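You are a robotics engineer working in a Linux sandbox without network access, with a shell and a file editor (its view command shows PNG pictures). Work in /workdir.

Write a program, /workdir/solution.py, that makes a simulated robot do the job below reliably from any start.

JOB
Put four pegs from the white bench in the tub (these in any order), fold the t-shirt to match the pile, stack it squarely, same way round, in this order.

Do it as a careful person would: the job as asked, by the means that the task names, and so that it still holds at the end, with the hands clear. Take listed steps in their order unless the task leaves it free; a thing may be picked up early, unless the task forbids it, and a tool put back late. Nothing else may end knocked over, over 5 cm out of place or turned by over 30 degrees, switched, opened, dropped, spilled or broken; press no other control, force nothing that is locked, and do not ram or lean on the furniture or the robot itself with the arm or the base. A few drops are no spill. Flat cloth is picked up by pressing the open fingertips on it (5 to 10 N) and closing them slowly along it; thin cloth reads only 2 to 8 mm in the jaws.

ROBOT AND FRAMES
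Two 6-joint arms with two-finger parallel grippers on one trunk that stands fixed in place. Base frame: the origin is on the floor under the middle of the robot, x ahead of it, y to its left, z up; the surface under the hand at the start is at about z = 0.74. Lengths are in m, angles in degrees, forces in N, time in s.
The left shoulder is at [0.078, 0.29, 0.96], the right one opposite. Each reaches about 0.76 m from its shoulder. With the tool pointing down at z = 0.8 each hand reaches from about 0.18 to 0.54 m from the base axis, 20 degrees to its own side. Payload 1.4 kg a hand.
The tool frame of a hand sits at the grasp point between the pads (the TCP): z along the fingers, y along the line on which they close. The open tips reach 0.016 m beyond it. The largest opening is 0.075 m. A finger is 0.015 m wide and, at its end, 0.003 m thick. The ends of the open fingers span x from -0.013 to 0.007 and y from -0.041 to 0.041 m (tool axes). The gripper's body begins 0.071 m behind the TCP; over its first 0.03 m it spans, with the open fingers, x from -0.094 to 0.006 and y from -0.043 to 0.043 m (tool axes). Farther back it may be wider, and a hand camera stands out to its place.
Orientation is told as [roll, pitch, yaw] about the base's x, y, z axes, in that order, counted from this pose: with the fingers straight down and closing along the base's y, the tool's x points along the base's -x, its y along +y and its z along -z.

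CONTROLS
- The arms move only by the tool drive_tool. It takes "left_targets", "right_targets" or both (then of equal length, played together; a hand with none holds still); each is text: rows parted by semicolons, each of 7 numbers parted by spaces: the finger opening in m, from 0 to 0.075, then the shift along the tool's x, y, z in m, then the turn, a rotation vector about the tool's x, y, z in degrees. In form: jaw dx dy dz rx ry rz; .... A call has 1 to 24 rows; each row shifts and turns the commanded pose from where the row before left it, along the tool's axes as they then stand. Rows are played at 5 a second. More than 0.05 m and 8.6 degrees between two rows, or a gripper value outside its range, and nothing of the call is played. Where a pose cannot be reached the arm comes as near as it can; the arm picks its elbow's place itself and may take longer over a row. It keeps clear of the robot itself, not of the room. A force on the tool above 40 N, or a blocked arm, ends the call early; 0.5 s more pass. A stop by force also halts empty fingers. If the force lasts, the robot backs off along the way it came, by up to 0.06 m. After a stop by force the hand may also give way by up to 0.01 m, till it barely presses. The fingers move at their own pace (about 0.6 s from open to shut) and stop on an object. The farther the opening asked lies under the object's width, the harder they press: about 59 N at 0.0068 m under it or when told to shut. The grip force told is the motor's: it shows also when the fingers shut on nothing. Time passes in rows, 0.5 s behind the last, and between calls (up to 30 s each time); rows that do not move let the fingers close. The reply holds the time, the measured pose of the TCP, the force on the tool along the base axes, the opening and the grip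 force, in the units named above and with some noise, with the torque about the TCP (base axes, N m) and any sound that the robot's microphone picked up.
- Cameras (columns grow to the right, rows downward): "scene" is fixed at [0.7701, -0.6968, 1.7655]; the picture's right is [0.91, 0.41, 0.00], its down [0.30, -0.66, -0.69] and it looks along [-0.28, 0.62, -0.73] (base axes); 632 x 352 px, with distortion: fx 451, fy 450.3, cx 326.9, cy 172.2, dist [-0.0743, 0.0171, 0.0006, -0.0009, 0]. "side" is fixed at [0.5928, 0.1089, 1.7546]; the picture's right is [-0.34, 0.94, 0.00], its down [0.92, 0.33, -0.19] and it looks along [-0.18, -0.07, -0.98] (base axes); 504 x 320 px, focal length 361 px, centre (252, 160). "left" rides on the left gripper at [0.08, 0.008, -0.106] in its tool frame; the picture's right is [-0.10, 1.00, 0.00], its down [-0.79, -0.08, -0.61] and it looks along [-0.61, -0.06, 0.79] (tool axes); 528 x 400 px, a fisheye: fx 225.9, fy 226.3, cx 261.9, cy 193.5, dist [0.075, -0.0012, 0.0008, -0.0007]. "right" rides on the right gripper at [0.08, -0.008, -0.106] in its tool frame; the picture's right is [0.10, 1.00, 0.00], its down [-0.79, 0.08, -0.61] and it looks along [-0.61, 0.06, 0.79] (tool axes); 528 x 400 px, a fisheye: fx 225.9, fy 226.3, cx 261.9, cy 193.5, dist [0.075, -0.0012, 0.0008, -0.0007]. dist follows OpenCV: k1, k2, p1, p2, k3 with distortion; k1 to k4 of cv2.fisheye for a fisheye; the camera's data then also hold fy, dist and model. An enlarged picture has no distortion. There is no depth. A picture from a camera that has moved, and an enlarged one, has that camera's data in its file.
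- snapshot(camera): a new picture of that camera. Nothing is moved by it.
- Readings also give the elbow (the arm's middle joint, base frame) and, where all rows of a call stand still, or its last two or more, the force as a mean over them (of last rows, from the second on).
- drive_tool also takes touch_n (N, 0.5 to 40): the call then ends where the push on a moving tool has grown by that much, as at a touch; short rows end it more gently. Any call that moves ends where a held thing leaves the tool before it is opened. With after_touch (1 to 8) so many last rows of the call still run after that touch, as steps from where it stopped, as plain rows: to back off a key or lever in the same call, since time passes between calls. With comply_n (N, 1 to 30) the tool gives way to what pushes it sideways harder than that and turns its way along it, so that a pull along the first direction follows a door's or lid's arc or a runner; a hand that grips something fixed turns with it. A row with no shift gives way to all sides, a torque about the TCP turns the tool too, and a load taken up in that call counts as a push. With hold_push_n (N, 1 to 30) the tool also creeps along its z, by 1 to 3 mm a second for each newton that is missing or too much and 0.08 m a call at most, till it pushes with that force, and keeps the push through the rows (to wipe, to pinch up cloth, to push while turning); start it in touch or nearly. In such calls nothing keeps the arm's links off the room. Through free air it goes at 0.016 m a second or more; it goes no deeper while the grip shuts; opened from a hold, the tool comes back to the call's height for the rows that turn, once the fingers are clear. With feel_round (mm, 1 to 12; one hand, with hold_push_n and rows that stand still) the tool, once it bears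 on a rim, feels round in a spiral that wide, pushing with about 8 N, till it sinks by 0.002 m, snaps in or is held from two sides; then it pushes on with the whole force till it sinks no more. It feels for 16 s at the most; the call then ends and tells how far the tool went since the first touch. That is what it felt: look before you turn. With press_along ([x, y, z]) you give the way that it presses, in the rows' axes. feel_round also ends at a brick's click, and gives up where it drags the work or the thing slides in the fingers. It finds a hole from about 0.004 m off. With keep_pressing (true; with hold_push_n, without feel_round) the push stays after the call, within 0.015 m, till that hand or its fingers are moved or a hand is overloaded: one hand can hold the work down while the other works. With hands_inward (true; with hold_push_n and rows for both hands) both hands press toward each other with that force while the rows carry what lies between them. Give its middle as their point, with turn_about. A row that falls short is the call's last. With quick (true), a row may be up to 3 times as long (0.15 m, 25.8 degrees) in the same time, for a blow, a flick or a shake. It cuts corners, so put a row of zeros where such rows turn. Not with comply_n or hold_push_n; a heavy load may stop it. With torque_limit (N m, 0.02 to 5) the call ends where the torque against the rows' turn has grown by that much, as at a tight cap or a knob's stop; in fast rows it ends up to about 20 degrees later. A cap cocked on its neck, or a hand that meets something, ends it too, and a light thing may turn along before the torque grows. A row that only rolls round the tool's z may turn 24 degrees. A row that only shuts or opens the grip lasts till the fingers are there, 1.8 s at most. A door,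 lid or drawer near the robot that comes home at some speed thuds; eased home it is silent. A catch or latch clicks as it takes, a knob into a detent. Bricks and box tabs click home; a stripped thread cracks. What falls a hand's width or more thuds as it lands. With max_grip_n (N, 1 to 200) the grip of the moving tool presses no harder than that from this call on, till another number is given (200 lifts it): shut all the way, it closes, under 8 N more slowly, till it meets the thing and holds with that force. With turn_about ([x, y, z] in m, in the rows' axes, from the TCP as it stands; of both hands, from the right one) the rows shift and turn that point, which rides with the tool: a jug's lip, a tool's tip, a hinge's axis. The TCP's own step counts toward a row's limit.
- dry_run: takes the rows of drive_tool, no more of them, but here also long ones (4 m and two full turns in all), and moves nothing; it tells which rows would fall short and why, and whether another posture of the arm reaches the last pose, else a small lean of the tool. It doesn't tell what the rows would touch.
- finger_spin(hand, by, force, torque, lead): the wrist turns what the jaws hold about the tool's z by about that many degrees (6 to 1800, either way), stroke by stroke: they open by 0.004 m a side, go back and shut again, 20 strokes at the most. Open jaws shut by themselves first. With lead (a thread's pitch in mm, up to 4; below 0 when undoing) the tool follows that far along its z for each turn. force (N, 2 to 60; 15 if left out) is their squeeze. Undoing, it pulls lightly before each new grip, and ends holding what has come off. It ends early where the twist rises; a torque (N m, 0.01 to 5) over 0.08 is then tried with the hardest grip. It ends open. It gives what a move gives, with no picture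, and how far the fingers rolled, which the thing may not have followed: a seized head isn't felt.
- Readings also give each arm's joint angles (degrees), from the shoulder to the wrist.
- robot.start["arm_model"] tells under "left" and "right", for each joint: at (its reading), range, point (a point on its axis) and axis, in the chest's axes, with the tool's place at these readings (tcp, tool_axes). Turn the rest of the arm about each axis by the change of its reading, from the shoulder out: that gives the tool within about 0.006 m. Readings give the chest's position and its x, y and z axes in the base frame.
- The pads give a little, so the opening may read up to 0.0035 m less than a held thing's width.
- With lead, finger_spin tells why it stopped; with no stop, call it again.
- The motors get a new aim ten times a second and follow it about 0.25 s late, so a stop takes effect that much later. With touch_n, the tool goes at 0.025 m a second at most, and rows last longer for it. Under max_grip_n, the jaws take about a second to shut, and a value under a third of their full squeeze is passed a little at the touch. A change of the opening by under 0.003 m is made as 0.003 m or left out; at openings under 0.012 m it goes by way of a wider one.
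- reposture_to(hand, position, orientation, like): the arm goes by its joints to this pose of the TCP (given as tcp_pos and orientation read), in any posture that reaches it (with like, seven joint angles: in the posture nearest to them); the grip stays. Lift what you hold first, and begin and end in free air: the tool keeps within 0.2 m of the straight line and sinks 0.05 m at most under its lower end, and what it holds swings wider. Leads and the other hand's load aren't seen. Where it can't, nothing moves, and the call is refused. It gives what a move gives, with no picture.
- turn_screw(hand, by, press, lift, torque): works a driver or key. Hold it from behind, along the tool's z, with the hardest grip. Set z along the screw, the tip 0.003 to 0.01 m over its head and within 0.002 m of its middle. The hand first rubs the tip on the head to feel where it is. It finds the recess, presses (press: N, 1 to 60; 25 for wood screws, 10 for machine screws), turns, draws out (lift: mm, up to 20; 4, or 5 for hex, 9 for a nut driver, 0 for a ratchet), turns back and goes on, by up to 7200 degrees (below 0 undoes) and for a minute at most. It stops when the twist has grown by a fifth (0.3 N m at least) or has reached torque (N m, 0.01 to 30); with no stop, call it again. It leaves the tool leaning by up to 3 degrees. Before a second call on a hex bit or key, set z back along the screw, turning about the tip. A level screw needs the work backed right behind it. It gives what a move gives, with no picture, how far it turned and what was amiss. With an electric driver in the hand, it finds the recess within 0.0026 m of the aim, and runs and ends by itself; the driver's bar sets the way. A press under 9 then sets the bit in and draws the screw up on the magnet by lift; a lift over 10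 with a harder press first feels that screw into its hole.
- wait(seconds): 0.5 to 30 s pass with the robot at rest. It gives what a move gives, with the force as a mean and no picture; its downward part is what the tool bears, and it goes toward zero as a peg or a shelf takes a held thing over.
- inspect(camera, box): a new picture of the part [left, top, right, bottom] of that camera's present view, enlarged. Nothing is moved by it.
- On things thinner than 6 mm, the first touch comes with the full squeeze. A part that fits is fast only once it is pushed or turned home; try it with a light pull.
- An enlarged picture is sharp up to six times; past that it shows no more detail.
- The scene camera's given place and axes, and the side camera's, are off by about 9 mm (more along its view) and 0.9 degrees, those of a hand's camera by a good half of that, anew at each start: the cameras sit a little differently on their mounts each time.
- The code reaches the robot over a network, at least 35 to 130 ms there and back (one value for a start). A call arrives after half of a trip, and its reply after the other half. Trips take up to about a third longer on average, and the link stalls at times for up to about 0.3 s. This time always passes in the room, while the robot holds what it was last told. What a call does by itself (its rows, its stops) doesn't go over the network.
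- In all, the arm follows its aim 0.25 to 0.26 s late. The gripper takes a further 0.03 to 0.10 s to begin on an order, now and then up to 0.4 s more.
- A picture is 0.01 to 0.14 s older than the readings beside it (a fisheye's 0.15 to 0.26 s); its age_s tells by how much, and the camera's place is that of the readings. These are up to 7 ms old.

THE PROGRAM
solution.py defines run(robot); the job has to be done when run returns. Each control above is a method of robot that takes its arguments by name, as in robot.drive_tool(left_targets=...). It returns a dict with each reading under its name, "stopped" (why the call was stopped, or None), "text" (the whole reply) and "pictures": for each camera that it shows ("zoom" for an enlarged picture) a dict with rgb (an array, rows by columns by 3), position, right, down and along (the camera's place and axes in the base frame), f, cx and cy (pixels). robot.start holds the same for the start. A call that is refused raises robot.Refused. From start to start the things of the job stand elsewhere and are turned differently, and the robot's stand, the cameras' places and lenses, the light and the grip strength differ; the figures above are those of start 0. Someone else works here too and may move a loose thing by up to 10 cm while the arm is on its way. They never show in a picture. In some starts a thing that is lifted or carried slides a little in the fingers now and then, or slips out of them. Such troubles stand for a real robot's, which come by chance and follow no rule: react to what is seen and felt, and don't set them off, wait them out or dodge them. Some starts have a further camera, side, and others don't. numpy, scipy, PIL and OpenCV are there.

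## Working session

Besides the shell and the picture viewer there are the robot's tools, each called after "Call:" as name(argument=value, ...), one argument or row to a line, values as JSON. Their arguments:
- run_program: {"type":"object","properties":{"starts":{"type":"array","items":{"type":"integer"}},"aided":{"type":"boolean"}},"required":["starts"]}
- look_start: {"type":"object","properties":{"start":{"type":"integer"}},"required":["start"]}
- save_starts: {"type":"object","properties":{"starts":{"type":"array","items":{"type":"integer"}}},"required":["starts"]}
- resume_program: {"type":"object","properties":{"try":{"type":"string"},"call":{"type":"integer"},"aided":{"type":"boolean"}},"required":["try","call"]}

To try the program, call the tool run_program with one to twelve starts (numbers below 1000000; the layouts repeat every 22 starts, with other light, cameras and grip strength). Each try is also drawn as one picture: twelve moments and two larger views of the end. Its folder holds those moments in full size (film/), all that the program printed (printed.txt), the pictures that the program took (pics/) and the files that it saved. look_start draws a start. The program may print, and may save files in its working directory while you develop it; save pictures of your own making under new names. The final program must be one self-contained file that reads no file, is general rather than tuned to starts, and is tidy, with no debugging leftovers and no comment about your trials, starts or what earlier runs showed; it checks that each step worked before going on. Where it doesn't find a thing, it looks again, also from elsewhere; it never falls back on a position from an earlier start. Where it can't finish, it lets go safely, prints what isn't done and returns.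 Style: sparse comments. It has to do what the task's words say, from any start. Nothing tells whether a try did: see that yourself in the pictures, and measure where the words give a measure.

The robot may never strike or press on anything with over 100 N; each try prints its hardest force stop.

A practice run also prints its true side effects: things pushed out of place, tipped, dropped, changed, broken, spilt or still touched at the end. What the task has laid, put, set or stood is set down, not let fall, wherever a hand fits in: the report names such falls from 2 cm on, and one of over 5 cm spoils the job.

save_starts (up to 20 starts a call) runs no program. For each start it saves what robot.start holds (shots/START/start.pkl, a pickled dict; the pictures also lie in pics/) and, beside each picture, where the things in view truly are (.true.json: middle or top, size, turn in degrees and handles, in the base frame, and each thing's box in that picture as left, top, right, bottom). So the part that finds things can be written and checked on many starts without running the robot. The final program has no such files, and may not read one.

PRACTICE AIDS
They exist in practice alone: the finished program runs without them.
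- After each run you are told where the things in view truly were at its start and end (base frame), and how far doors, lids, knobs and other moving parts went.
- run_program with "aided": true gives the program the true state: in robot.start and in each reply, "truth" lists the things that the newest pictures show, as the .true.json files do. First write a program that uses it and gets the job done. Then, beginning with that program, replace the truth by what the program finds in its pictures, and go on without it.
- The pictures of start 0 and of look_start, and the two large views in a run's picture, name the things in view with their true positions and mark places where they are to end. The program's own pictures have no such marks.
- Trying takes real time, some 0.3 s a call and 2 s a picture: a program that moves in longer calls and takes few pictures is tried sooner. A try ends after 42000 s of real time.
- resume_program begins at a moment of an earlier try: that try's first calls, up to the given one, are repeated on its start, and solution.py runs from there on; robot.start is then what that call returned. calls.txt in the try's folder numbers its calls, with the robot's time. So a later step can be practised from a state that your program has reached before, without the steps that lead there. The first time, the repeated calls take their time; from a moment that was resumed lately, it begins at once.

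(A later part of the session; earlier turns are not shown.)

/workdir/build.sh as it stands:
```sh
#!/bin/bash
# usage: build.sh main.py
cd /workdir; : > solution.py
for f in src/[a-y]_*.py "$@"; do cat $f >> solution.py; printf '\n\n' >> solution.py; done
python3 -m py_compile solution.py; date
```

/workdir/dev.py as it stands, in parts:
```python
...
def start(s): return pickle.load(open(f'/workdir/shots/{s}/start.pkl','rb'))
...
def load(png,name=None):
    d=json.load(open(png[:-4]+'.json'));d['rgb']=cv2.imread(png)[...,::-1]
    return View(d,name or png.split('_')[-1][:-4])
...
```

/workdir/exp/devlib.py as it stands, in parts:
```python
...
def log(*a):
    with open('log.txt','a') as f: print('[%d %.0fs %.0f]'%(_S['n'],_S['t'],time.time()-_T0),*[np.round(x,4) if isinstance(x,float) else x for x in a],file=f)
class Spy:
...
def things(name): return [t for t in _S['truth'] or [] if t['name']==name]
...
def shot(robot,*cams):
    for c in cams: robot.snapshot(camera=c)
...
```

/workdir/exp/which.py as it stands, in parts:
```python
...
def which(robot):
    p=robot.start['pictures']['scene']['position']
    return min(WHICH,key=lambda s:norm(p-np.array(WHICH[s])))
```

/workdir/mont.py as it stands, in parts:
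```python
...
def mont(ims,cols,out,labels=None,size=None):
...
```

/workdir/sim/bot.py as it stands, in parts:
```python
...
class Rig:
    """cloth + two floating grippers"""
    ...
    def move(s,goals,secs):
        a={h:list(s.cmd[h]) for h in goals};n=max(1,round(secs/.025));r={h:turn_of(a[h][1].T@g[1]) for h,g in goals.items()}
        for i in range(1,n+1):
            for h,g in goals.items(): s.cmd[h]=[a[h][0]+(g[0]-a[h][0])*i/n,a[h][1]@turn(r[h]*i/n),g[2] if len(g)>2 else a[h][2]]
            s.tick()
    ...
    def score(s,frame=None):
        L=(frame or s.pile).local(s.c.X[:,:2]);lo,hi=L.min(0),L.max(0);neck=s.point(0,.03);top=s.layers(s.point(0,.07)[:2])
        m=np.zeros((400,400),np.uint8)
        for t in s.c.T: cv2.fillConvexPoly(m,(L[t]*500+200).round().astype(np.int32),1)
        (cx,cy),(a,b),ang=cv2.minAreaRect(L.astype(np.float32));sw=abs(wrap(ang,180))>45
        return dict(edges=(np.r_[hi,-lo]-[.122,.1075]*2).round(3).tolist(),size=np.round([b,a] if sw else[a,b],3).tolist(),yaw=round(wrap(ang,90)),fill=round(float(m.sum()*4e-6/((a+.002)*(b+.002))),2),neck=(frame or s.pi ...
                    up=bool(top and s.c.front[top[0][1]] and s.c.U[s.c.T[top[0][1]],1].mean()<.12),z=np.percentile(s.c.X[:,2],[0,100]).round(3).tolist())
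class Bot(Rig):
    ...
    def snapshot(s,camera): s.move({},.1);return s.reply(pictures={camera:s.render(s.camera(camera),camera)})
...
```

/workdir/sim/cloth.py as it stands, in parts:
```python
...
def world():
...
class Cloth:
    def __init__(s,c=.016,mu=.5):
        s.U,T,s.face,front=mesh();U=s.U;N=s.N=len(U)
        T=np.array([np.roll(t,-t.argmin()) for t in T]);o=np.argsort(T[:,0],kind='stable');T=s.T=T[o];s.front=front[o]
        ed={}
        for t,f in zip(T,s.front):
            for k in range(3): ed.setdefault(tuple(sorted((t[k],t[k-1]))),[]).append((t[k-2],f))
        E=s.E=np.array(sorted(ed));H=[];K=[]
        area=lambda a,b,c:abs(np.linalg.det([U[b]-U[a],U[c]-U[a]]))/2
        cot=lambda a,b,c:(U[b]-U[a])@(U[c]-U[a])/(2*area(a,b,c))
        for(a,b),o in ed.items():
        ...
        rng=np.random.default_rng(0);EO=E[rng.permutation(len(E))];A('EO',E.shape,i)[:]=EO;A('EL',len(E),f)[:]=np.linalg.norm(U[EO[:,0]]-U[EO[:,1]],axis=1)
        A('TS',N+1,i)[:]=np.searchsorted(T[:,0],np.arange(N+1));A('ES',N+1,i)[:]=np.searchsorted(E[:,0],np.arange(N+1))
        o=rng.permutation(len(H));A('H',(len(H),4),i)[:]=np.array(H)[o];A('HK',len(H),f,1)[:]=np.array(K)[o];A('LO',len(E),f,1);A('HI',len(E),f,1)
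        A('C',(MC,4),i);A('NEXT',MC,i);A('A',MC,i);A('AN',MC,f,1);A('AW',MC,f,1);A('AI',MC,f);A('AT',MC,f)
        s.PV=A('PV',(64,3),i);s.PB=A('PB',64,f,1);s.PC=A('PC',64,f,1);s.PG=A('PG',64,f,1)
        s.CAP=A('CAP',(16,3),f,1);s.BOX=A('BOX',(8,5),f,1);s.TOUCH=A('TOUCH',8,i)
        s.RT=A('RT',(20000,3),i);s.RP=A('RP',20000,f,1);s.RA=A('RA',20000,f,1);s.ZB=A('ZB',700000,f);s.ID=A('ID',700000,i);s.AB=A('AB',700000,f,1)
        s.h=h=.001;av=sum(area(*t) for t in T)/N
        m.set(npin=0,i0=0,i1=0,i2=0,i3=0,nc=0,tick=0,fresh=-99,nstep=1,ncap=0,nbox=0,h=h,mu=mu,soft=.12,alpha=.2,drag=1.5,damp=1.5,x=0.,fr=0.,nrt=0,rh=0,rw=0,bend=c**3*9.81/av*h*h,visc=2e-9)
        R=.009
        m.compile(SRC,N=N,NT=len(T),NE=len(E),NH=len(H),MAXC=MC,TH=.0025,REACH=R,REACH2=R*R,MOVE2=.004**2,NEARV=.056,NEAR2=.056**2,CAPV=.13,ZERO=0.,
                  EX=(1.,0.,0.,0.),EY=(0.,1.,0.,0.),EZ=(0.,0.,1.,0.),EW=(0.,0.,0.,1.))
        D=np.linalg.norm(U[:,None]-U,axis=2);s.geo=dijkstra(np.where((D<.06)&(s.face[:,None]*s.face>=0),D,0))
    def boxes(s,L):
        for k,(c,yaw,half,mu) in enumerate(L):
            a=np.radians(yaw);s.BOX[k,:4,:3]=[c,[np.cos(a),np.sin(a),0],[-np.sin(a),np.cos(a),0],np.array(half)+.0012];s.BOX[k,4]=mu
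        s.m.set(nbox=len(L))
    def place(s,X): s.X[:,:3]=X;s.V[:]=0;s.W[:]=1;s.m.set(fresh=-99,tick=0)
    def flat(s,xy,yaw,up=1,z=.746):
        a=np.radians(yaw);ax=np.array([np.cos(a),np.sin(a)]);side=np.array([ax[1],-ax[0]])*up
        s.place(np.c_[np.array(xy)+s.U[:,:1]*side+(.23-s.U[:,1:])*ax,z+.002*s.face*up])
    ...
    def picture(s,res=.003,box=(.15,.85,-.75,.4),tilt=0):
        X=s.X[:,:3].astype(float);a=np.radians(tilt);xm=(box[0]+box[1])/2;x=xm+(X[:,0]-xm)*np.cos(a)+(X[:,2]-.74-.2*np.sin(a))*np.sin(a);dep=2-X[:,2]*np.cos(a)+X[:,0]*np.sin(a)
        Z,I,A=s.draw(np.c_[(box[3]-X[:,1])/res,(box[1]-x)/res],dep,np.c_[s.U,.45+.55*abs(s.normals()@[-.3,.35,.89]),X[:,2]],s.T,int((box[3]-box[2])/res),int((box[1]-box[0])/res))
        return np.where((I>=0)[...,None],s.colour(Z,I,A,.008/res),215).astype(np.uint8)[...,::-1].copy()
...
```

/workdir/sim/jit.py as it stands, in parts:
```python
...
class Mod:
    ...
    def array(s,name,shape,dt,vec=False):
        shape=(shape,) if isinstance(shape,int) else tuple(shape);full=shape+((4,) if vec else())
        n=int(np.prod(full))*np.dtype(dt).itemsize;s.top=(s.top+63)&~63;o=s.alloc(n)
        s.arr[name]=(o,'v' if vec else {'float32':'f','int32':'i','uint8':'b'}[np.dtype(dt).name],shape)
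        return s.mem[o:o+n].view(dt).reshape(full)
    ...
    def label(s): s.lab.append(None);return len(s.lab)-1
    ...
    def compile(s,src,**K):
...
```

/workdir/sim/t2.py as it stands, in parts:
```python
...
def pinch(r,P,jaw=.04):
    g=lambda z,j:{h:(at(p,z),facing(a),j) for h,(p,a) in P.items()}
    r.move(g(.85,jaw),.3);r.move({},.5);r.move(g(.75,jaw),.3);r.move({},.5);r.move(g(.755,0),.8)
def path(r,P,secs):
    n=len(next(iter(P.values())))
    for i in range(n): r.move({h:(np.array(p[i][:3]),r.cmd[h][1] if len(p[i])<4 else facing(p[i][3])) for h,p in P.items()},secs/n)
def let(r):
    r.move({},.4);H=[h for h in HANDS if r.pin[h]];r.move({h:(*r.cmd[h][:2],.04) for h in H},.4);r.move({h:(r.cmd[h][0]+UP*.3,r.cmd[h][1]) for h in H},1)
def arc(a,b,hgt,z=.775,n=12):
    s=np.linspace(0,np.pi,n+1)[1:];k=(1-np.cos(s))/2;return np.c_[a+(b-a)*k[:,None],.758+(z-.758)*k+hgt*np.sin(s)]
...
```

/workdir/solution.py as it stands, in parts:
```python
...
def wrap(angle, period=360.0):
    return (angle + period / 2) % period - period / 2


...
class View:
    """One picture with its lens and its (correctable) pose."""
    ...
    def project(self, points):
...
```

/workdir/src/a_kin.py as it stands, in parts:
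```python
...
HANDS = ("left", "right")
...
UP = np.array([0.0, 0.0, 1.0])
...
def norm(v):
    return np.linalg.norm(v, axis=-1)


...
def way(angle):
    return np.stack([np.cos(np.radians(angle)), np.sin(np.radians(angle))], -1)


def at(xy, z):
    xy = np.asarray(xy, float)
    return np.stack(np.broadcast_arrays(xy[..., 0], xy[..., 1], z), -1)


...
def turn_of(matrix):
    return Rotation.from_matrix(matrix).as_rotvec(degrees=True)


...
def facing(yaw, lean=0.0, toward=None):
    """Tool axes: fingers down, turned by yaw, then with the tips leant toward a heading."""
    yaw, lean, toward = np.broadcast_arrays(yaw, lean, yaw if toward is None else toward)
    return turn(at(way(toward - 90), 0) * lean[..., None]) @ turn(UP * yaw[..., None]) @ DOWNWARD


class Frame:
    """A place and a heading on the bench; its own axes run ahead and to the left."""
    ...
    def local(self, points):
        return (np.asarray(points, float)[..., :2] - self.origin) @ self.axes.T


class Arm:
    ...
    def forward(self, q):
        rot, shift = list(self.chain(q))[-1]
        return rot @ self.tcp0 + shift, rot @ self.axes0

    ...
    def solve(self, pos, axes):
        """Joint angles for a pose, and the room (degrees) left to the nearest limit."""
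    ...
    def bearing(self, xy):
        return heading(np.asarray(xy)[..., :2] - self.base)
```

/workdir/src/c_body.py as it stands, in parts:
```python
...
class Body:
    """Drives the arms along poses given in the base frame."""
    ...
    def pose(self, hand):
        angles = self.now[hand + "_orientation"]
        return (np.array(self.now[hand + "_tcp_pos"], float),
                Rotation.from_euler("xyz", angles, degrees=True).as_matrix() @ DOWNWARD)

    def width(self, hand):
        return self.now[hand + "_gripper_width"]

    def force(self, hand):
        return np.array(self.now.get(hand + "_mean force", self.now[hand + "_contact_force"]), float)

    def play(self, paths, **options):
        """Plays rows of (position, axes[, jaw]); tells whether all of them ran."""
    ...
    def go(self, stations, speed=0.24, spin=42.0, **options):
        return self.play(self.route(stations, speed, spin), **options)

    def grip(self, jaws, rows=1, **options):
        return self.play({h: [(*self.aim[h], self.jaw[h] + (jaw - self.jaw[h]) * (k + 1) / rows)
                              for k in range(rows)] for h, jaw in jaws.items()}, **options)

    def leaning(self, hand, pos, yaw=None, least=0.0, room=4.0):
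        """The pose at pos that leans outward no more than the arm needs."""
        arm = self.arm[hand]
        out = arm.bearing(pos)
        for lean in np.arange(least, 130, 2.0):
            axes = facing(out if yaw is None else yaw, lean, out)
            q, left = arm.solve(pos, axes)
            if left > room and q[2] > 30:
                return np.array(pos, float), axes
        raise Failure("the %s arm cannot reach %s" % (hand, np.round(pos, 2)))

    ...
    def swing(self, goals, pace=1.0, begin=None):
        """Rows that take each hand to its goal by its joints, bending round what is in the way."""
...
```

View /workdir/v/a.png

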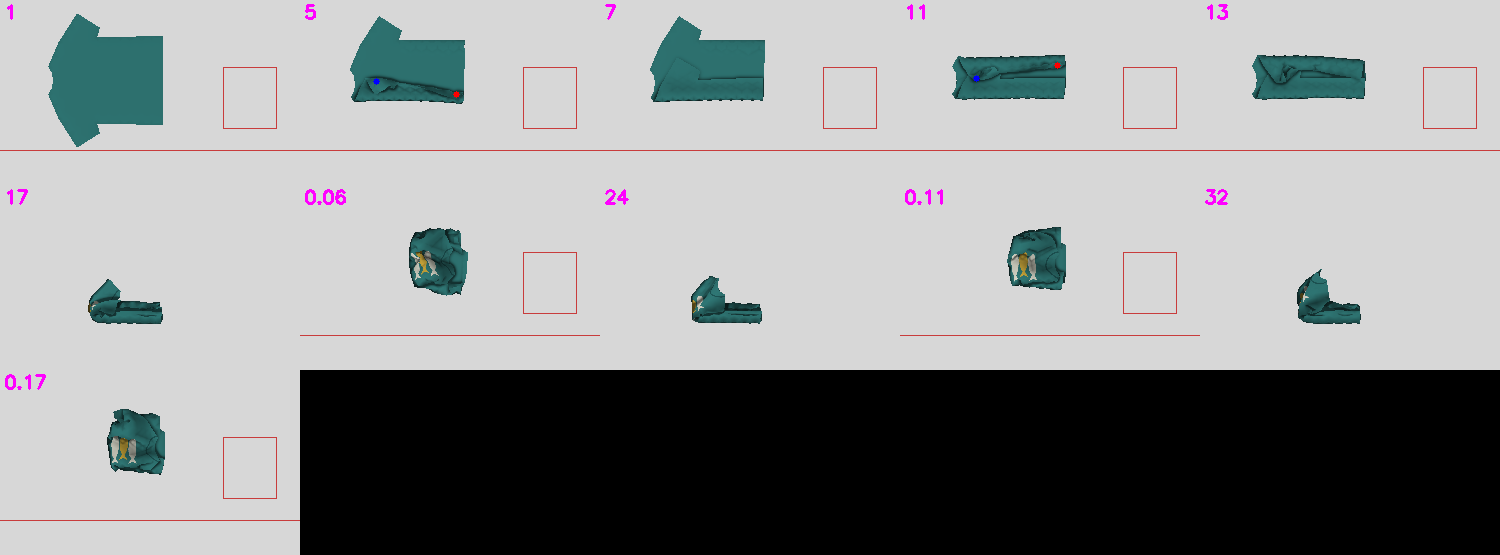

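```bash
cd /workdir/sim && sed -i 's/def __init__(s,c=.016,mu=.5):/def __init__(s,c=.016,mu=.5,soft=.01,sp=.025):/; s/front=mesh();/front=mesh(sp);/; s/soft=.12/soft=soft/' cloth.py && cat > t3.py <<'E'
from t2 import *
def job(a):
    soft,sp=a
    r=Rig(soft=soft,sp=sp);r.c.flat((.55,0),90,-1);r.move({},.5);F=Frame((.55,.23),-90);out=[]
    def snap(l,tilt=0): out.append((r.c.picture(.002,(.36,.74),) if 0 else r.c.picture(.002,(.37,.73,-.27,.27),tilt),l))
    for sg in(-1,1):
        A={'left':F.world([.105,sg*.225]),'right':F.world([.45,sg*.167])}
        pinch(r,{'left':(A['left'],-sg*32),'right':(A['right'],sg*45)})
        B={'left':F.world([.105,sg*(.215-.225+.04)]),'right':F.world([.45,sg*(.215-.167+.04)])}
        path(r,{h:arc(A[h],B[h],.35*norm(A[h]-B[h])) for h in A},2);let(r)
    snap('%s z%.3f'%(a,r.c.X[:,2].max()));X=r.c.X[:,:3].copy()
    for mode in('one','two','hem1','hem2'):
        r.c.place(X);d0,d1=(.03,.44) if 'hem' not in mode else(.45,.04)
        U={'right':0} if mode in('one','hem1') else{'right':-.08,'left':.08}
        pinch(r,{h:(F.world([d0,u]),0) for h,u in U.items()})
        path(r,{h:arc(F.world([d0,u]),F.world([d1,u]),.15) for h,u in U.items()},3);let(r);snap(mode);print(a,mode,r.score(Frame(F.world([.345,0]),-90)))
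        np.save('/workdir/tmp/packet_%s_%s_%s.npy'%(mode,soft,sp),r.c.X[:,:3])
    return out
from multiprocessing import Pool
R=sum(Pool(2).map(job,[(.02,.025),(.004,.025),(.03,.018),(.008,.018)]),[]);mont([x[0] for x in R],5,'/workdir/v/a.png',[x[1] for x in R])
E
export OPENBLAS_NUM_THREADS=1; time python3 t3.py | cut -c1-22,62-
```

```text
(0.004, 0.025) one {'eize': [0.275, 0.254], 'yaw': 1, 'fill': 0.8, 'neck': [0.094, -0.015], 'up': False, 'z': [0.741, 0.772]}
(0.004, 0.025) two {'e'size': [0.237, 0.214], 'yaw': -1, 'fill': 0.91, 'neck': [0.112, -0.003], 'up': True, 'z': [0.741, 0.772]}
(0.004, 0.025) hem1 {'ize': [0.237, 0.229], 'yaw': 1, 'fill': 0.84, 'neck': [-0.3, -0.001], 'up': False, 'z': [0.741, 0.779]}
(0.004, 0.025) hem2 {''size': [0.241, 0.232], 'yaw': 0, 'fill': 0.88, 'neck': [-0.29, 0.007], 'up': False, 'z': [0.741, 0.769]}
(0.008, 0.018) one {'esize': [0.281, 0.259], 'yaw': -4, 'fill': 0.81, 'neck': [0.098, -0.011], 'up': False, 'z': [0.741, 0.77]}
(0.008, 0.018) two {'esize': [0.245, 0.223], 'yaw': 0, 'fill': 0.91, 'neck': [0.112, -0.002], 'up': True, 'z': [0.741, 0.766]}
(0.008, 0.018) hem1 {''size': [0.252, 0.232], 'yaw': 0, 'fill': 0.83, 'neck': [-0.303, -0.003], 'up': False, 'z': [0.741, 0.775]}
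(0.008, 0.018) hem2 {''size': [0.237, 0.222], 'yaw': -1, 'fill': 0.92, 'neck': [-0.291, -0.002], 'up': False, 'z': [0.741, 0.769]}
(0.02, 0.025) one {'edize': [0.218, 0.277], 'yaw': 4, 'fill': 0.85, 'neck': [0.097, -0.01], 'up': True, 'z': [0.741, 0.796]}
(0.02, 0.025) two {'edze': [0.237, 0.288], 'yaw': 0, 'fill': 0.78, 'neck': [0.104, -0.003], 'up': True, 'z': [0.741, 0.787]}
(0.02, 0.025) hem1 {'e'size': [0.225, 0.22], 'yaw': -1, 'fill': 0.87, 'neck': [-0.301, -0.002], 'up': False, 'z': [0.741, 0.798]}
(0.02, 0.025) hem2 {'e'size': [0.23, 0.217], 'yaw': 3, 'fill': 0.93, 'neck': [-0.293, 0.002], 'up': False, 'z': [0.741, 0.788]}
(0.03, 0.018) one {'ede': [0.292, 0.287], 'yaw': 1, 'fill': 0.77, 'neck': [0.106, -0.009], 'up': False, 'z': [0.741, 0.781]}
(0.03, 0.018) two {'edze': [0.247, 0.296], 'yaw': 1, 'fill': 0.77, 'neck': [0.113, 0.0], 'up': True, 'z': [0.741, 0.778]}
(0.03, 0.018) hem1 {'esize': [0.23, 0.234], 'yaw': 1, 'fill': 0.87, 'neck': [-0.304, -0.002], 'up': False, 'z': [0.741, 0.793]}
(0.03, 0.018) hem2 {'eize': [0.242, 0.225], 'yaw': -3, 'fill': 0.92, 'neck': [-0.294, -0.0], 'up': False, 'z': [0.741, 0.779]}
real	1m5.938s
user	2m1.972s
sys	0m0.254s
```

View /workdir/v/a.png

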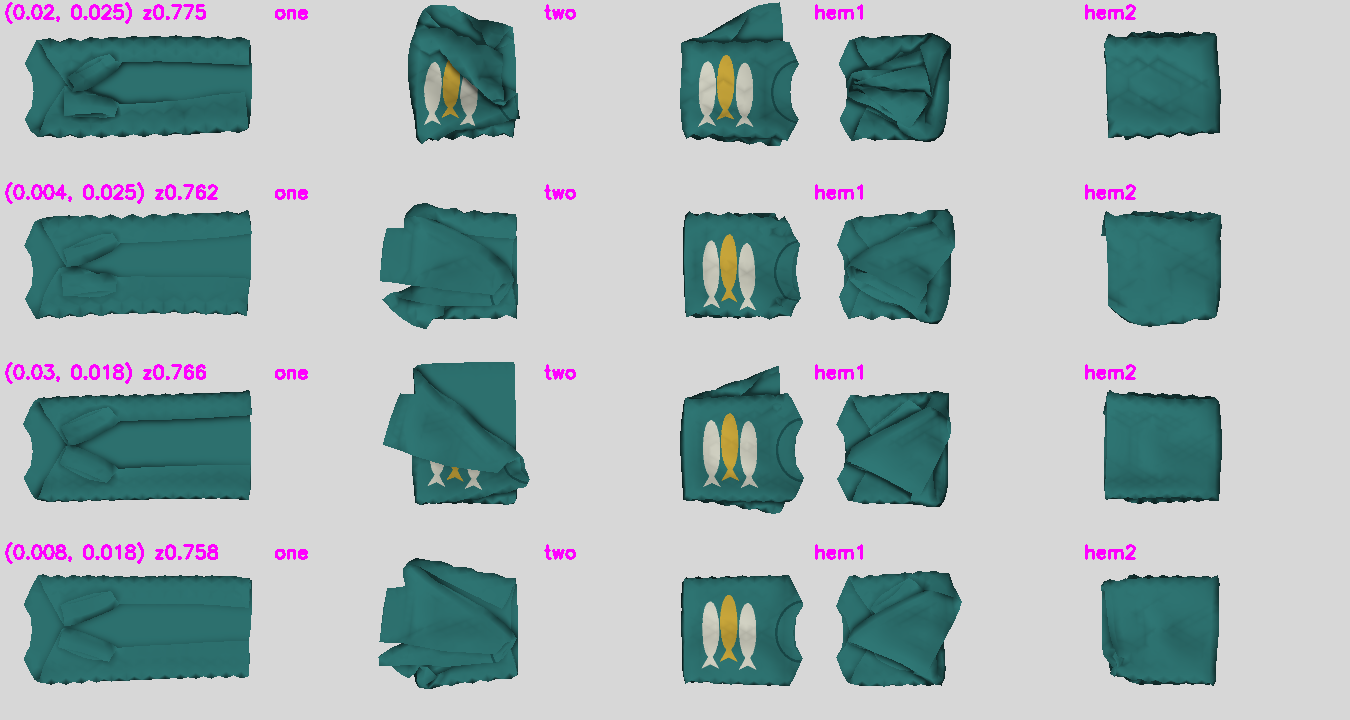

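```bash
cd /workdir/sim && cat > t4.py <<'E'
from t2 import *
V={'collar low':((.085,0),0,.03),'collar mid':((.085,0),0,.08),'collar hang':((.085,0),0,.25),'side low':((0,-.085),-90,.03),'side mid':((0,-.085),-90,.08),'fold low':((-.095,0),180,.03),
 'fcorner low':((-.1,-.085),-130,.03),'fcorner mid':((-.1,-.085),-130,.08),'ccorner low':((.08,-.085),-50,.03),'centre':((0,0),0,.15)}
def job(a):
    soft,sp,name=a;g,hd,hg=V[name]
    r=Rig(near=-.0,soft=soft,sp=sp,pile=((.45,-.3),0));r.bench=Frame((.45,-.3),0);r.c.boxes([([.45,-.3,.64],0,[1,1,.1],.5),(at(r.pile.origin,.72),0,[.122,.1075,.061],.6)])
    X=np.load('/workdir/tmp/packet_two_%s_%s.npy'%({.025:.004,.018:.008}[sp],sp));L=Frame((0,0),-90).local(X);L-=(L.min(0)+L.max(0))/2
    o=r.pile.origin-way(hd)*.3;r.c.place(np.c_[L+o,X[:,2]]);r.move({},.5)
    pinch(r,{'right':(o+g+way(hd)*.02*(name!='centre'),hd+90)},.05);a0=r.cmd['right'][0][:2];e=r.pile.origin+g-way(hd)*.005
    if name=='centre': path(r,{'right':[at(a0,.78+hg),at(e,.78+hg),at(e,.795)]},5)
    elif hg>.2: path(r,{'right':[at(a0-way(hd)*.07,.9),at(a0-way(hd)*.2,1.03),at(e-way(hd)*.19,1.03),at(e-way(hd)*.19,.99),at(e-way(hd)*.07,.9),at(e,.8)]},8)
    else: path(r,{'right':[at(a0,.78+hg),at(e-way(hd)*.15,.78+hg),at(e-way(hd)*.05,.78+hg),at(e,.8)]},5)
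    let(r);s=r.score();im=r.c.picture(.002,(.28,.62,-.47,-.13));cv2.rectangle(im,(31,24),(139,146),(0,0,255));print(a,s['edges'],s['fill'],s['z'])
    return im,name
from multiprocessing import Pool
R=Pool(2).map(job,[(*m,n) for m in[(.004,.025),(.02,.018)] for n in V],1);mont([x[0] for x in R],10,'/workdir/v/a.png',[x[1] for x in R])
E
export OPENBLAS_NUM_THREADS=1; time python3 t4.py
```

```text
(0.004, 0.025, 'collar low') [-0.06, 0.009, 0.156, 0.002] 0.68 [0.741, 0.81]
(0.004, 0.025, 'side low') [-0.018, 0.059, -0.033, -0.023] 0.73 [0.741, 0.828]
(0.004, 0.025, 'fold low') [0.041, 0.004, -0.022, 0.007] 0.71 [0.741, 0.812]
(0.004, 0.025, 'fcorner mid') [-0.051, 0.071, 0.044, -0.03] 0.77 [0.741, 0.827]
(0.004, 0.025, 'ccorner low') [0.03, 0.077, -0.031, -0.023] 0.84 [0.741, 0.818]
(0.02, 0.018, 'collar low') [-0.041, -0.006, 0.02, 0.009] 0.8 [0.764, 0.823]
(0.02, 0.018, 'collar hang') [-0.04, 0.012, 0.046, -0.002] 0.73 [0.741, 0.813]
(0.02, 0.018, 'side mid') [0.008, 0.039, -0.008, -0.044] 0.73 [0.741, 0.834]
(0.02, 0.018, 'fcorner low') [-0.08, 0.047, 0.035, -0.035] 0.78 [0.741, 0.829]
(0.02, 0.018, 'ccorner low') [0.037, 0.062, -0.019, 0.001] 0.84 [0.741, 0.815]
(0.004, 0.025, 'collar mid') [-0.064, 0.009, 0.158, -0.0] 0.72 [0.741, 0.81]
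(0.004, 0.025, 'collar hang') [-0.046, 0.006, 0.15, 0.003] 0.73 [0.741, 0.809]
(0.004, 0.025, 'side mid') [-0.006, 0.063, -0.02, -0.02] 0.8 [0.741, 0.832]
(0.004, 0.025, 'fcorner low') [-0.076, 0.054, 0.042, -0.082] 0.72 [0.741, 0.833]
(0.004, 0.025, 'centre') [-0.069, 0.031, 0.05, -0.01] 0.71 [0.741, 0.829]
(0.02, 0.018, 'collar mid') [-0.036, -0.005, 0.017, 0.024] 0.69 [0.766, 0.822]
(0.02, 0.018, 'side low') [-0.003, 0.036, -0.026, -0.071] 0.77 [0.741, 0.824]
(0.02, 0.018, 'fold low') [-0.003, 0.011, -0.024, 0.015] 0.76 [0.771, 0.819]
(0.02, 0.018, 'fcorner mid') [-0.078, 0.083, 0.066, -0.079] 0.8 [0.741, 0.84]
(0.02, 0.018, 'centre') [-0.068, 0.053, 0.054, 0.018] 0.65 [0.741, 0.844]
real	2m12.891s
user	4m23.191s
sys	0m0.303s
```

View /workdir/v/a.png

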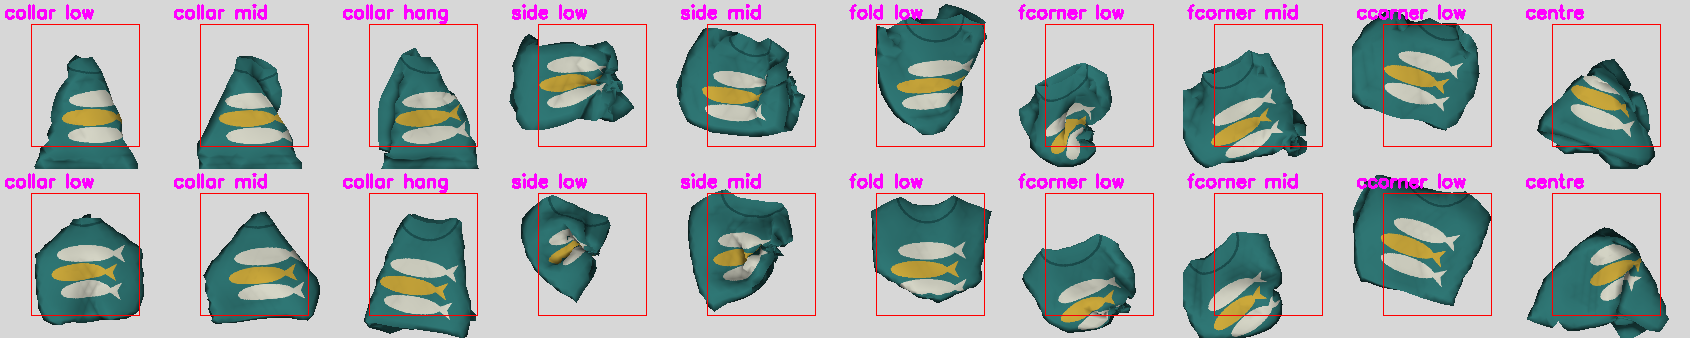

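```bash
cd /workdir
cat > exp/e5.py <<'E'
PARK=[40,-28,56,81,84,98]
def join(*parts): return {h:sum((p[h] for p in parts),[]) for h in parts[0]}
def ends(p): return {h:r[-1][:2] for h,r in p.items()}
def park(b,hands=HANDS): return b.swing({h:(*b.arm[h].forward(PARK),.075) for h in hands})
def piles(b):
    b.play(park(b,['right']));shot(b.robot,'right');P=sorted(things('folded teal t-shirt'),key=lambda t:-t['centre'][2])
    if not P: shot(b.robot,'left');P=sorted(things('folded teal t-shirt'),key=lambda t:-t['centre'][2])
    log('pile',[(p['centre'],p['yaw'],p['tilt']) for p in P]);return Frame(P[0]['centre'],P[0]['yaw']+90)
def run(robot):
    robot=Spy(robot);b=Body(robot);sid=which(robot);k=[16,17,11,14].index(sid);h='right'
    b.play(park(b));F=piles(b)
    def stroke(a,e,z,yaw,spin=0,jaw=.075):
        P=lambda p,z,y=0:b.leaning(h,at(F.world(p),z),F.yaw+yaw+y)
        b.play(b.swing({h:(*P(a,.85),jaw)}));b.go({h:[P(a,z)]},.15);log('down',b.pose(h)[0],b.force(h))
        for s in(.5,1): b.go({h:[P(np.array(a)*(1-s)+np.array(e)*s,z,spin*s)]},.1,20);log('mid',b.pose(h)[0],b.aim[h][0],b.force(h))
        shot(robot,'right');b.go({h:[P(e,.86,spin)]})
    if k<2:
        stroke((0,-.15),(0,-.05),.763,90 if k else -80,jaw=.075);F=piles(b)
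        stroke((0,0),(0,-.06),.78,0);F=piles(b)
    else:
        stroke((0,0),(-.04,.05),.77,0);F=piles(b)
        stroke((0,0),(0,0),.77,0,25);F=piles(b)
        stroke((0,.15),(0,.06),.763,80);F=piles(b)
    shot(robot,'right');t=things('peg tub')[0];log('tub',t);h='left';arm=b.arm[h];c=np.array(t['top']);best=None
    for a in range(4):
        T=Frame(c,t['yaw']+90*a);hx,hy=(.065,.055) if a%2==0 else(.055,.065)
        for sg in(-1,1):
            p=at(T.world([-hx+.035,sg*(hy-.002)]),.782)
            for lean in range(0,56,3):
                ax=facing(T.yaw,lean)
                if min(arm.solve(p,ax)[1],arm.solve(p+UP*.05,ax)[1])>3:
                    if best is None or lean<best[0]: best=(lean,p,ax)
                    break
    log('tubgrip',best and best[:2])
    if best:
        _,p,ax=best;b.play(b.swing({h:(p+UP*.05,ax,.04)}));b.go({h:[(p,ax)]},.1);b.grip({h:0},max_grip_n=[15,200,30,200][k]);log(b.width(h),b.now['left_grasp_force'])
        d=at(-way(arm.bearing(p))*.08,.035);b.go({h:[(p+UP*.035,ax),(p+d,ax)]},.15);shot(robot,'right','scene');shot(robot,'left');log('carried',things('peg tub'),things('tub'),b.width(h),b.force(h))
        b.go({h:[(p+UP*.035,ax),(p,ax)]},.1);b.grip({h:.03});b.go({h:[(p+UP*.05,ax)]});b.play(park(b))
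    D=[];rng=np.random.default_rng(k)
    for i in range(3):
        g=b.leaning('left',[rng.uniform(.3,.55),rng.uniform(-.05,.1),.92],rng.uniform(-90,40));b.play(park(b,['right']));b.play(b.swing({'left':(*g,.04)}))
        b.play(b.swing({'right':(*b.leaning('right',[.42,-.36,.92],0),.04)}))
        for j in range(25):
            try: e=b.leaning('right',g[0]+at(way(rng.uniform(-160,-20))*rng.uniform(.1,.22),0),rng.uniform(-50,100))
            except Failure: continue
            p,ax=b.aim['right'];row=' '.join('%.5f'%v for v in(.04,*(ax.T@(e[0]-p)),*turn_of(ax.T@e[1])))
            D.append((b.pose('left'),b.aim['right'],e,robot.dry_run(right_targets=row)['text']))
    pickle.dump(D,open('dry.pkl','wb'));b.play(park(b))
E
sed -i 's/if left > room and q\[2\] > 30:/if left > room:/' src/c_body.py
./build.sh exp/devlib.py exp/which.py exp/e5.py
```

```text
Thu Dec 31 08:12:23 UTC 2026
```

Call:
run_program(
  starts=[16,17,11,14],
  aided=true,
)

```text
start 16: the program crashed; ended at 3 s after 4 calls; force stops 0; side effects: none; picture: runs/009_start16/film.png
truly, at the start (base frame, m): peg middle [0.349, 0.434, 0.748], turned -25.0 degrees; peg tub top [0.57, 0.369, 0.744], turned -135.0 degrees; peg middle [0.734, 0.293, 0.748], turned 153.0 degrees; peg middle [0.551, 0.055, 0.748], turned 107.0 degrees; peg middle [0.362, 0.166, 0.748], turned -164.0 degrees; teal t-shirt middle [0.378, -0.127, 0.77], its own corners (two of the hem, then the upper outer ends) [[0.301, -0.151, 0.742], [0.383, -0.157, 0.745], [0.413, -0.206, 0.741], [0.283, -0.081, 0.741]], the middle of its top edge [0.474, -0.095, 0.749], 18% lying open; tub middle [0.57, 0.369, 0.765], turned -135.0 degrees
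truly, at the end (base frame, m): peg middle [0.349, 0.434, 0.748], turned -25.0 degrees; peg tub top [0.57, 0.369, 0.744], turned -135.0 degrees; peg middle [0.734, 0.293, 0.748], turned 153.0 degrees; peg middle [0.551, 0.055, 0.748], turned 107.0 degrees; peg middle [0.362, 0.166, 0.748], turned -164.0 degrees; teal t-shirt middle [0.378, -0.127, 0.77], its own corners (two of the hem, then the upper outer ends) [[0.301, -0.151, 0.742], [0.383, -0.157, 0.745], [0.413, -0.206, 0.741], [0.283, -0.081, 0.741]], the middle of its top edge [0.474, -0.095, 0.749], 18% lying open
Traceback (most recent call last):
  File "solution.py", line 425, in run
    b.play(park(b));F=piles(b)
                      ~~~~~^^^
  File "solution.py", line 422, in piles
    log('pile',[(p['centre'],p['yaw'],p['tilt']) for p in P]);return Frame(P[0]['centre'],P[0]['yaw']+90)
                                                                           ~^^^
IndexError: list index out of range

start 17: the program crashed; ended at 3 s after 4 calls; force stops 0; side effects: none; picture: runs/009_start17/film.png
truly, at the start (base frame, m): peg middle [0.552, 0.373, 0.748], turned 87.0 degrees; peg tub top [0.746, 0.177, 0.744], turned -152.0 degrees; peg middle [0.335, 0.205, 0.748], turned -42.0 degrees; peg middle [0.353, -0.053, 0.748], turned -7.0 degrees; peg middle [0.352, 0.118, 0.748], turned 28.0 degrees; teal t-shirt middle [0.526, -0.245, 0.77], its own corners (two of the hem, then the upper outer ends) [[0.452, -0.277, 0.742], [0.535, -0.275, 0.745], [0.569, -0.321, 0.741], [0.428, -0.209, 0.741]], the middle of its top edge [0.619, -0.204, 0.749], 18% lying open
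truly, at the end (base frame, m): peg middle [0.552, 0.373, 0.748], turned 87.0 degrees; peg tub top [0.746, 0.177, 0.744], turned -152.0 degrees; peg middle [0.335, 0.205, 0.748], turned -42.0 degrees; peg middle [0.353, -0.053, 0.748], turned -7.0 degrees; peg middle [0.352, 0.118, 0.748], turned 28.0 degrees; teal t-shirt middle [0.526, -0.245, 0.77], its own corners (two of the hem, then the upper outer ends) [[0.452, -0.277, 0.742], [0.535, -0.275, 0.745], [0.569, -0.321, 0.741], [0.428, -0.209, 0.741]], the middle of its top edge [0.619, -0.204, 0.749], 18% lying open
Traceback (most recent call last):
  File "solution.py", line 425, in run
    b.play(park(b));F=piles(b)
                      ~~~~~^^^
  File "solution.py", line 422, in piles
    log('pile',[(p['centre'],p['yaw'],p['tilt']) for p in P]);return Frame(P[0]['centre'],P[0]['yaw']+90)
                                                                           ~^^^
IndexError: list index out of range

start 11: the program crashed; ended at 3 s after 4 calls; force stops 0; side effects: none; picture: runs/009_start11/film.png
truly, at the start (base frame, m): peg middle [0.244, 0.296, 0.748], turned 150.0 degrees; peg tub top [0.685, 0.222, 0.744], turned 113.0 degrees; peg middle [0.375, 0.005, 0.748], turned 139.0 degrees; peg middle [0.563, 0.009, 0.748], turned 5.0 degrees; peg middle [0.373, 0.093, 0.748], turned -137.0 degrees; teal t-shirt middle [0.349, -0.216, 0.77], its own corners (two of the hem, then the upper outer ends) [[0.269, -0.226, 0.742], [0.349, -0.247, 0.745], [0.37, -0.3, 0.741], [0.264, -0.154, 0.741]], the middle of its top edge [0.45, -0.202, 0.749], 18% lying open
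truly, at the end (base frame, m): peg middle [0.244, 0.296, 0.748], turned 150.0 degrees; peg tub top [0.685, 0.222, 0.744], turned 113.0 degrees; peg middle [0.375, 0.005, 0.748], turned 139.0 degrees; peg middle [0.563, 0.009, 0.748], turned 5.0 degrees; peg middle [0.373, 0.093, 0.748], turned -137.0 degrees; teal t-shirt middle [0.349, -0.216, 0.77], its own corners (two of the hem, then the upper outer ends) [[0.269, -0.226, 0.742], [0.349, -0.247, 0.745], [0.37, -0.3, 0.741], [0.264, -0.154, 0.741]], the middle of its top edge [0.45, -0.202, 0.749], 18% lying open
Traceback (most recent call last):
  File "solution.py", line 425, in run
    b.play(park(b));F=piles(b)
                      ~~~~~^^^
  File "solution.py", line 422, in piles
    log('pile',[(p['centre'],p['yaw'],p['tilt']) for p in P]);return Frame(P[0]['centre'],P[0]['yaw']+90)
                                                                           ~^^^
IndexError: list index out of range

start 14: the program crashed; ended at 3 s after 4 calls; force stops 0; side effects: none; picture: runs/009_start14/film.png
truly, at the start (base frame, m): peg middle [0.448, 0.075, 0.748], turned 168.0 degrees; peg tub top [0.644, -0.01, 0.744], turned 59.0 degrees; peg middle [0.385, 0.321, 0.748], turned 37.0 degrees; peg middle [0.732, 0.386, 0.748], turned 105.0 degrees; peg middle [0.264, 0.263, 0.748], turned 12.0 degrees; teal t-shirt middle [0.352, -0.22, 0.77], its own corners (two of the hem, then the upper outer ends) [[0.271, -0.214, 0.742], [0.346, -0.25, 0.745], [0.356, -0.306, 0.741], [0.28, -0.142, 0.741]], the middle of its top edge [0.453, -0.225, 0.749], 18% lying open
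truly, at the end (base frame, m): peg middle [0.448, 0.075, 0.748], turned 168.0 degrees; peg tub top [0.644, -0.01, 0.744], turned 59.0 degrees; peg middle [0.385, 0.321, 0.748], turned 37.0 degrees; peg middle [0.732, 0.386, 0.748], turned 105.0 degrees; peg middle [0.264, 0.263, 0.748], turned 12.0 degrees; teal t-shirt middle [0.352, -0.22, 0.77], its own corners (two of the hem, then the upper outer ends) [[0.271, -0.214, 0.742], [0.346, -0.25, 0.745], [0.356, -0.306, 0.741], [0.28, -0.142, 0.741]], the middle of its top edge [0.453, -0.225, 0.749], 18% lying open
Traceback (most recent call last):
  File "solution.py", line 425, in run
    b.play(park(b));F=piles(b)
                      ~~~~~^^^
  File "solution.py", line 422, in piles
    log('pile',[(p['centre'],p['yaw'],p['tilt']) for p in P]);return Frame(P[0]['centre'],P[0]['yaw']+90)
                                                                           ~^^^
IndexError: list index out of range
```

```bash
cd /workdir && python3 - <<'E'
s=open('exp/e5.py').read()
a=s.index('def piles(b):');b=s.index('def run(')
s=s[:a]+'''def piles(b):
    b.play(b.swing({'right':(*b.leaning('right',[.36,-.52,1.02]),.075)}));v=View(b.robot.snapshot(camera='right')['pictures']['right'],'right');shot(b.robot,'side')
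    X,Y=np.meshgrid(np.arange(.2,.8,.003),np.arange(-.9,-.36,.003),indexing='ij');p=v.project(np.dstack([X,Y,X*0+.775])).astype(np.float32)
    n=cv2.remap(v.rgb,p[...,0],p[...,1],cv2.INTER_LINEAR).astype(float);m=(n[...,1]>1.35*n[...,0]+3)&(n[...,2]>1.2*n[...,0])&(n[...,1]>.75*n[...,2])
    lab,k=ndimage.label(ndimage.binary_opening(m));m=lab==1+np.argmax(np.bincount(lab.ravel())[1:])
    c,sz,a=cv2.minAreaRect(np.c_[X[m],Y[m]].astype(np.float32));log('pile',np.array(c),np.array(sz),wrap(a,90));return Frame(c,wrap(a,90))
'''+s[b:]
open('exp/e5.py','w').write(s)
E
./build.sh exp/devlib.py exp/which.py exp/e5.py
cat > tmp/ft.py <<'E'
import sys,os;sys.path.insert(0,'/workdir/sim');os.chdir('/workdir/tmp')
from bot import *
G={};exec(compile(open('../solution.py').read(),'/workdir/solution.py','exec'),G)
b=Bot(16);b.c.flat((1.,0),0);b.start['truth']=[dict(name='peg tub',top=[.57,.369,.744],yaw=-135)];b.dry_run=lambda **k:dict(text='')
if os.path.exists('log.txt'): os.remove('log.txt')
G['run'](b);print(b.issues);os.system('cut -c1-150 log.txt')
E
python3 tmp/ft.py
```

```text
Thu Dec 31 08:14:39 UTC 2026
[1 2s 1]   > 
[2 3s 1]   > 
[4 4s 1] pile [ 0.479 -0.579] [0.252 0.216] 0.0
[5 5s 1]   > 
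[6 6s 1]   > 
[6 6s 1] down [ 0.479 -0.729  0.769] [-0.879 -0.381 -0.417]
[7 7s 1]   > 
[7 7s 1] mid [ 0.479 -0.679  0.807] [ 0.479 -0.679  0.763] [-0.918  0.53  20.837]
[8 8s 1]   > 
[8 8s 1] mid [ 0.479 -0.629  0.804] [ 0.479 -0.629  0.763] [ 0.999 -1.236 20.384]
[10 10s 1]   > 
[11 11s 1]   > 
[13 11s 1] pile [ 0.479 -0.579] [0.216 0.252] 0.0
[14 12s 1]   > 
[15 13s 1]   > 
[15 13s 1] down [ 0.479 -0.579  0.801] [-0.481 -0.071 10.717]
[16 14s 1]   > 
[16 14s 1] mid [ 0.479 -0.609  0.803] [ 0.479 -0.609  0.78 ] [-0.704 -1.079 11.011]
[17 15s 1]   > 
[17 15s 1] mid [ 0.479 -0.639  0.805] [ 0.479 -0.639  0.78 ] [-1.493 -0.957 12.93 ]
[19 16s 1]   > 
[20 17s 1]   > 
[22 18s 1] pile [ 0.479 -0.579] [0.216 0.252] 0.0
[23 18s 1] tub {'name': 'peg tub', 'top': [0.57, 0.369, 0.744], 'yaw': -135}
[23 18s 1] tubgrip (0, array([0.511, 0.339, 0.782]))
[24 20s 1]   > 
[25 21s 1]   > 
[26 22s 1]   > 
[26 22s 1] 0.0 59
[27 24s 1]   > 
[30 24s 2] carried [{'name': 'peg tub', 'top': [0.57, 0.369, 0.744], 'yaw': -135}] [] 0.0 [ 0.125  0.323 -0.855]
[31 26s 2]   > 
[32 27s 2]   > 
[33 28s 2]   > 
[34 30s 2]   > 
[35 31s 2]   > 
[36 33s 2]   > 
[37 35s 2]   > 
[63 37s 2]   > 
[64 38s 2]   > 
[65 40s 2]   > 
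[91 42s 2]   > 
[92 43s 2]   > 
[93 44s 2]   > 
[119 46s 2]   > 
[]
```

Call:
run_program(
  starts=[16,17,11,14],
  aided=true,
)

```text
start 16: the program ran to its end; ended at 63 s after 119 calls; force stops 0; side effects: none; picture: runs/010_start16/film.png
truly, at the start (base frame, m): peg middle [0.349, 0.434, 0.748], turned -25.0 degrees; peg tub top [0.57, 0.369, 0.744], turned -135.0 degrees; peg middle [0.734, 0.293, 0.748], turned 153.0 degrees; peg middle [0.551, 0.055, 0.748], turned 107.0 degrees; peg middle [0.362, 0.166, 0.748], turned -164.0 degrees; teal t-shirt middle [0.378, -0.127, 0.77], its own corners (two of the hem, then the upper outer ends) [[0.301, -0.151, 0.742], [0.383, -0.157, 0.745], [0.413, -0.206, 0.741], [0.283, -0.081, 0.741]], the middle of its top edge [0.474, -0.095, 0.749], 18% lying open; tub middle [0.57, 0.369, 0.765], turned -135.0 degrees
truly, at the end (base frame, m): peg middle [0.349, 0.434, 0.748], turned -25.0 degrees; peg tub top [0.569, 0.368, 0.744], turned -133.0 degrees; peg middle [0.734, 0.293, 0.748], turned 153.0 degrees; peg middle [0.551, 0.055, 0.748], turned 107.0 degrees; peg middle [0.362, 0.166, 0.748], turned -164.0 degrees; teal t-shirt middle [0.378, -0.127, 0.77], its own corners (two of the hem, then the upper outer ends) [[0.301, -0.151, 0.742], [0.383, -0.157, 0.745], [0.413, -0.206, 0.741], [0.283, -0.081, 0.741]], the middle of its top edge [0.474, -0.095, 0.749], 18% lying open

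start 17: the program crashed; ended at 4 s after 4 calls; force stops 0; side effects: none; picture: runs/010_start17/film.png
truly, at the start (base frame, m): peg middle [0.552, 0.373, 0.748], turned 87.0 degrees; peg tub top [0.746, 0.177, 0.744], turned -152.0 degrees; peg middle [0.335, 0.205, 0.748], turned -42.0 degrees; peg middle [0.353, -0.053, 0.748], turned -7.0 degrees; peg middle [0.352, 0.118, 0.748], turned 28.0 degrees; teal t-shirt middle [0.526, -0.245, 0.77], its own corners (two of the hem, then the upper outer ends) [[0.452, -0.277, 0.742], [0.535, -0.275, 0.745], [0.569, -0.321, 0.741], [0.428, -0.209, 0.741]], the middle of its top edge [0.619, -0.204, 0.749], 18% lying open
truly, at the end (base frame, m): peg middle [0.552, 0.373, 0.748], turned 87.0 degrees; peg tub top [0.746, 0.177, 0.744], turned -152.0 degrees; peg middle [0.335, 0.205, 0.748], turned -42.0 degrees; peg middle [0.353, -0.053, 0.748], turned -7.0 degrees; peg middle [0.352, 0.118, 0.748], turned 28.0 degrees; teal t-shirt middle [0.526, -0.245, 0.77], its own corners (two of the hem, then the upper outer ends) [[0.452, -0.277, 0.742], [0.535, -0.275, 0.745], [0.569, -0.321, 0.741], [0.428, -0.209, 0.741]], the middle of its top edge [0.619, -0.204, 0.749], 18% lying open; folded teal t-shirt middle [0.461, -0.575, 0.771], turned -80.0 degrees; folded teal t-shirt middle [0.463, -0.576, 0.75], turned -82.0 degrees
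Traceback (most recent call last):
  File "solution.py", line 434, in run
    stroke((0,-.15),(0,-.05),.763,90 if k else -80,jaw=.075);F=piles(b)
    ~~~~~~^^^^^^^^^^^^^^^^^^^^^^^^^^^^^^^^^^^^^^^^^^^^^^^^^^
  File "solution.py", line 430, in stroke
    b.play(b.swing({h:(*P(a,.85),jaw)}));b.go({h:[P(a,z)]},.15);log('down',b.pose(h)[0],b.force(h))
                        ~^^^^^^^
  File "solution.py", line 429, in <lambda>
    P=lambda p,z,y=0:b.leaning(h,at(F.world(p),z),F.yaw+yaw+y)
                     ~~~~~~~~~^^^^^^^^^^^^^^^^^^^^^^^^^^^^^^^^
  File "solution.py", line 336, in leaning
    raise Failure("the %s arm cannot reach %s" % (hand, np.round(pos, 2)))
<run_path>.Failure: the right arm cannot reach [ 0.52 -0.76  0.85]

start 11: the program ran to its end; ended at 68 s after 128 calls; force stops 2, the hardest at 40 N; side effects: none; picture: runs/010_start11/film.png
truly, at the start (base frame, m): peg middle [0.244, 0.296, 0.748], turned 150.0 degrees; peg tub top [0.685, 0.222, 0.744], turned 113.0 degrees; peg middle [0.375, 0.005, 0.748], turned 139.0 degrees; peg middle [0.563, 0.009, 0.748], turned 5.0 degrees; peg middle [0.373, 0.093, 0.748], turned -137.0 degrees; teal t-shirt middle [0.349, -0.216, 0.77], its own corners (two of the hem, then the upper outer ends) [[0.269, -0.226, 0.742], [0.349, -0.247, 0.745], [0.37, -0.3, 0.741], [0.264, -0.154, 0.741]], the middle of its top edge [0.45, -0.202, 0.749], 18% lying open
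truly, at the end (base frame, m): peg middle [0.244, 0.296, 0.748], turned 150.0 degrees; peg tub top [0.676, 0.219, 0.744], turned 111.0 degrees; peg middle [0.375, 0.005, 0.748], turned 139.0 degrees; peg middle [0.563, 0.009, 0.748], turned 5.0 degrees; peg middle [0.373, 0.093, 0.748], turned -137.0 degrees; teal t-shirt middle [0.349, -0.216, 0.77], its own corners (two of the hem, then the upper outer ends) [[0.269, -0.226, 0.742], [0.349, -0.247, 0.745], [0.37, -0.3, 0.741], [0.264, -0.154, 0.741]], the middle of its top edge [0.45, -0.202, 0.749], 18% lying open

start 14: the program ran to its end; ended at 62 s after 128 calls; force stops 1, the hardest at 40 N; side effects: none; picture: runs/010_start14/film.png
truly, at the start (base frame, m): peg middle [0.448, 0.075, 0.748], turned 168.0 degrees; peg tub top [0.644, -0.01, 0.744], turned 59.0 degrees; peg middle [0.385, 0.321, 0.748], turned 37.0 degrees; peg middle [0.732, 0.386, 0.748], turned 105.0 degrees; peg middle [0.264, 0.263, 0.748], turned 12.0 degrees; teal t-shirt middle [0.352, -0.22, 0.77], its own corners (two of the hem, then the upper outer ends) [[0.271, -0.214, 0.742], [0.346, -0.25, 0.745], [0.356, -0.306, 0.741], [0.28, -0.142, 0.741]], the middle of its top edge [0.453, -0.225, 0.749], 18% lying open
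truly, at the end (base frame, m): peg middle [0.448, 0.075, 0.748], turned 168.0 degrees; peg tub top [0.663, 0.006, 0.744], turned 52.0 degrees; peg middle [0.385, 0.321, 0.748], turned 37.0 degrees; peg middle [0.732, 0.386, 0.748], turned 105.0 degrees; peg middle [0.264, 0.263, 0.748], turned 12.0 degrees; teal t-shirt middle [0.352, -0.22, 0.77], its own corners (two of the hem, then the upper outer ends) [[0.271, -0.214, 0.742], [0.346, -0.25, 0.745], [0.356, -0.306, 0.741], [0.28, -0.142, 0.741]], the middle of its top edge [0.453, -0.225, 0.749], 18% lying open
```

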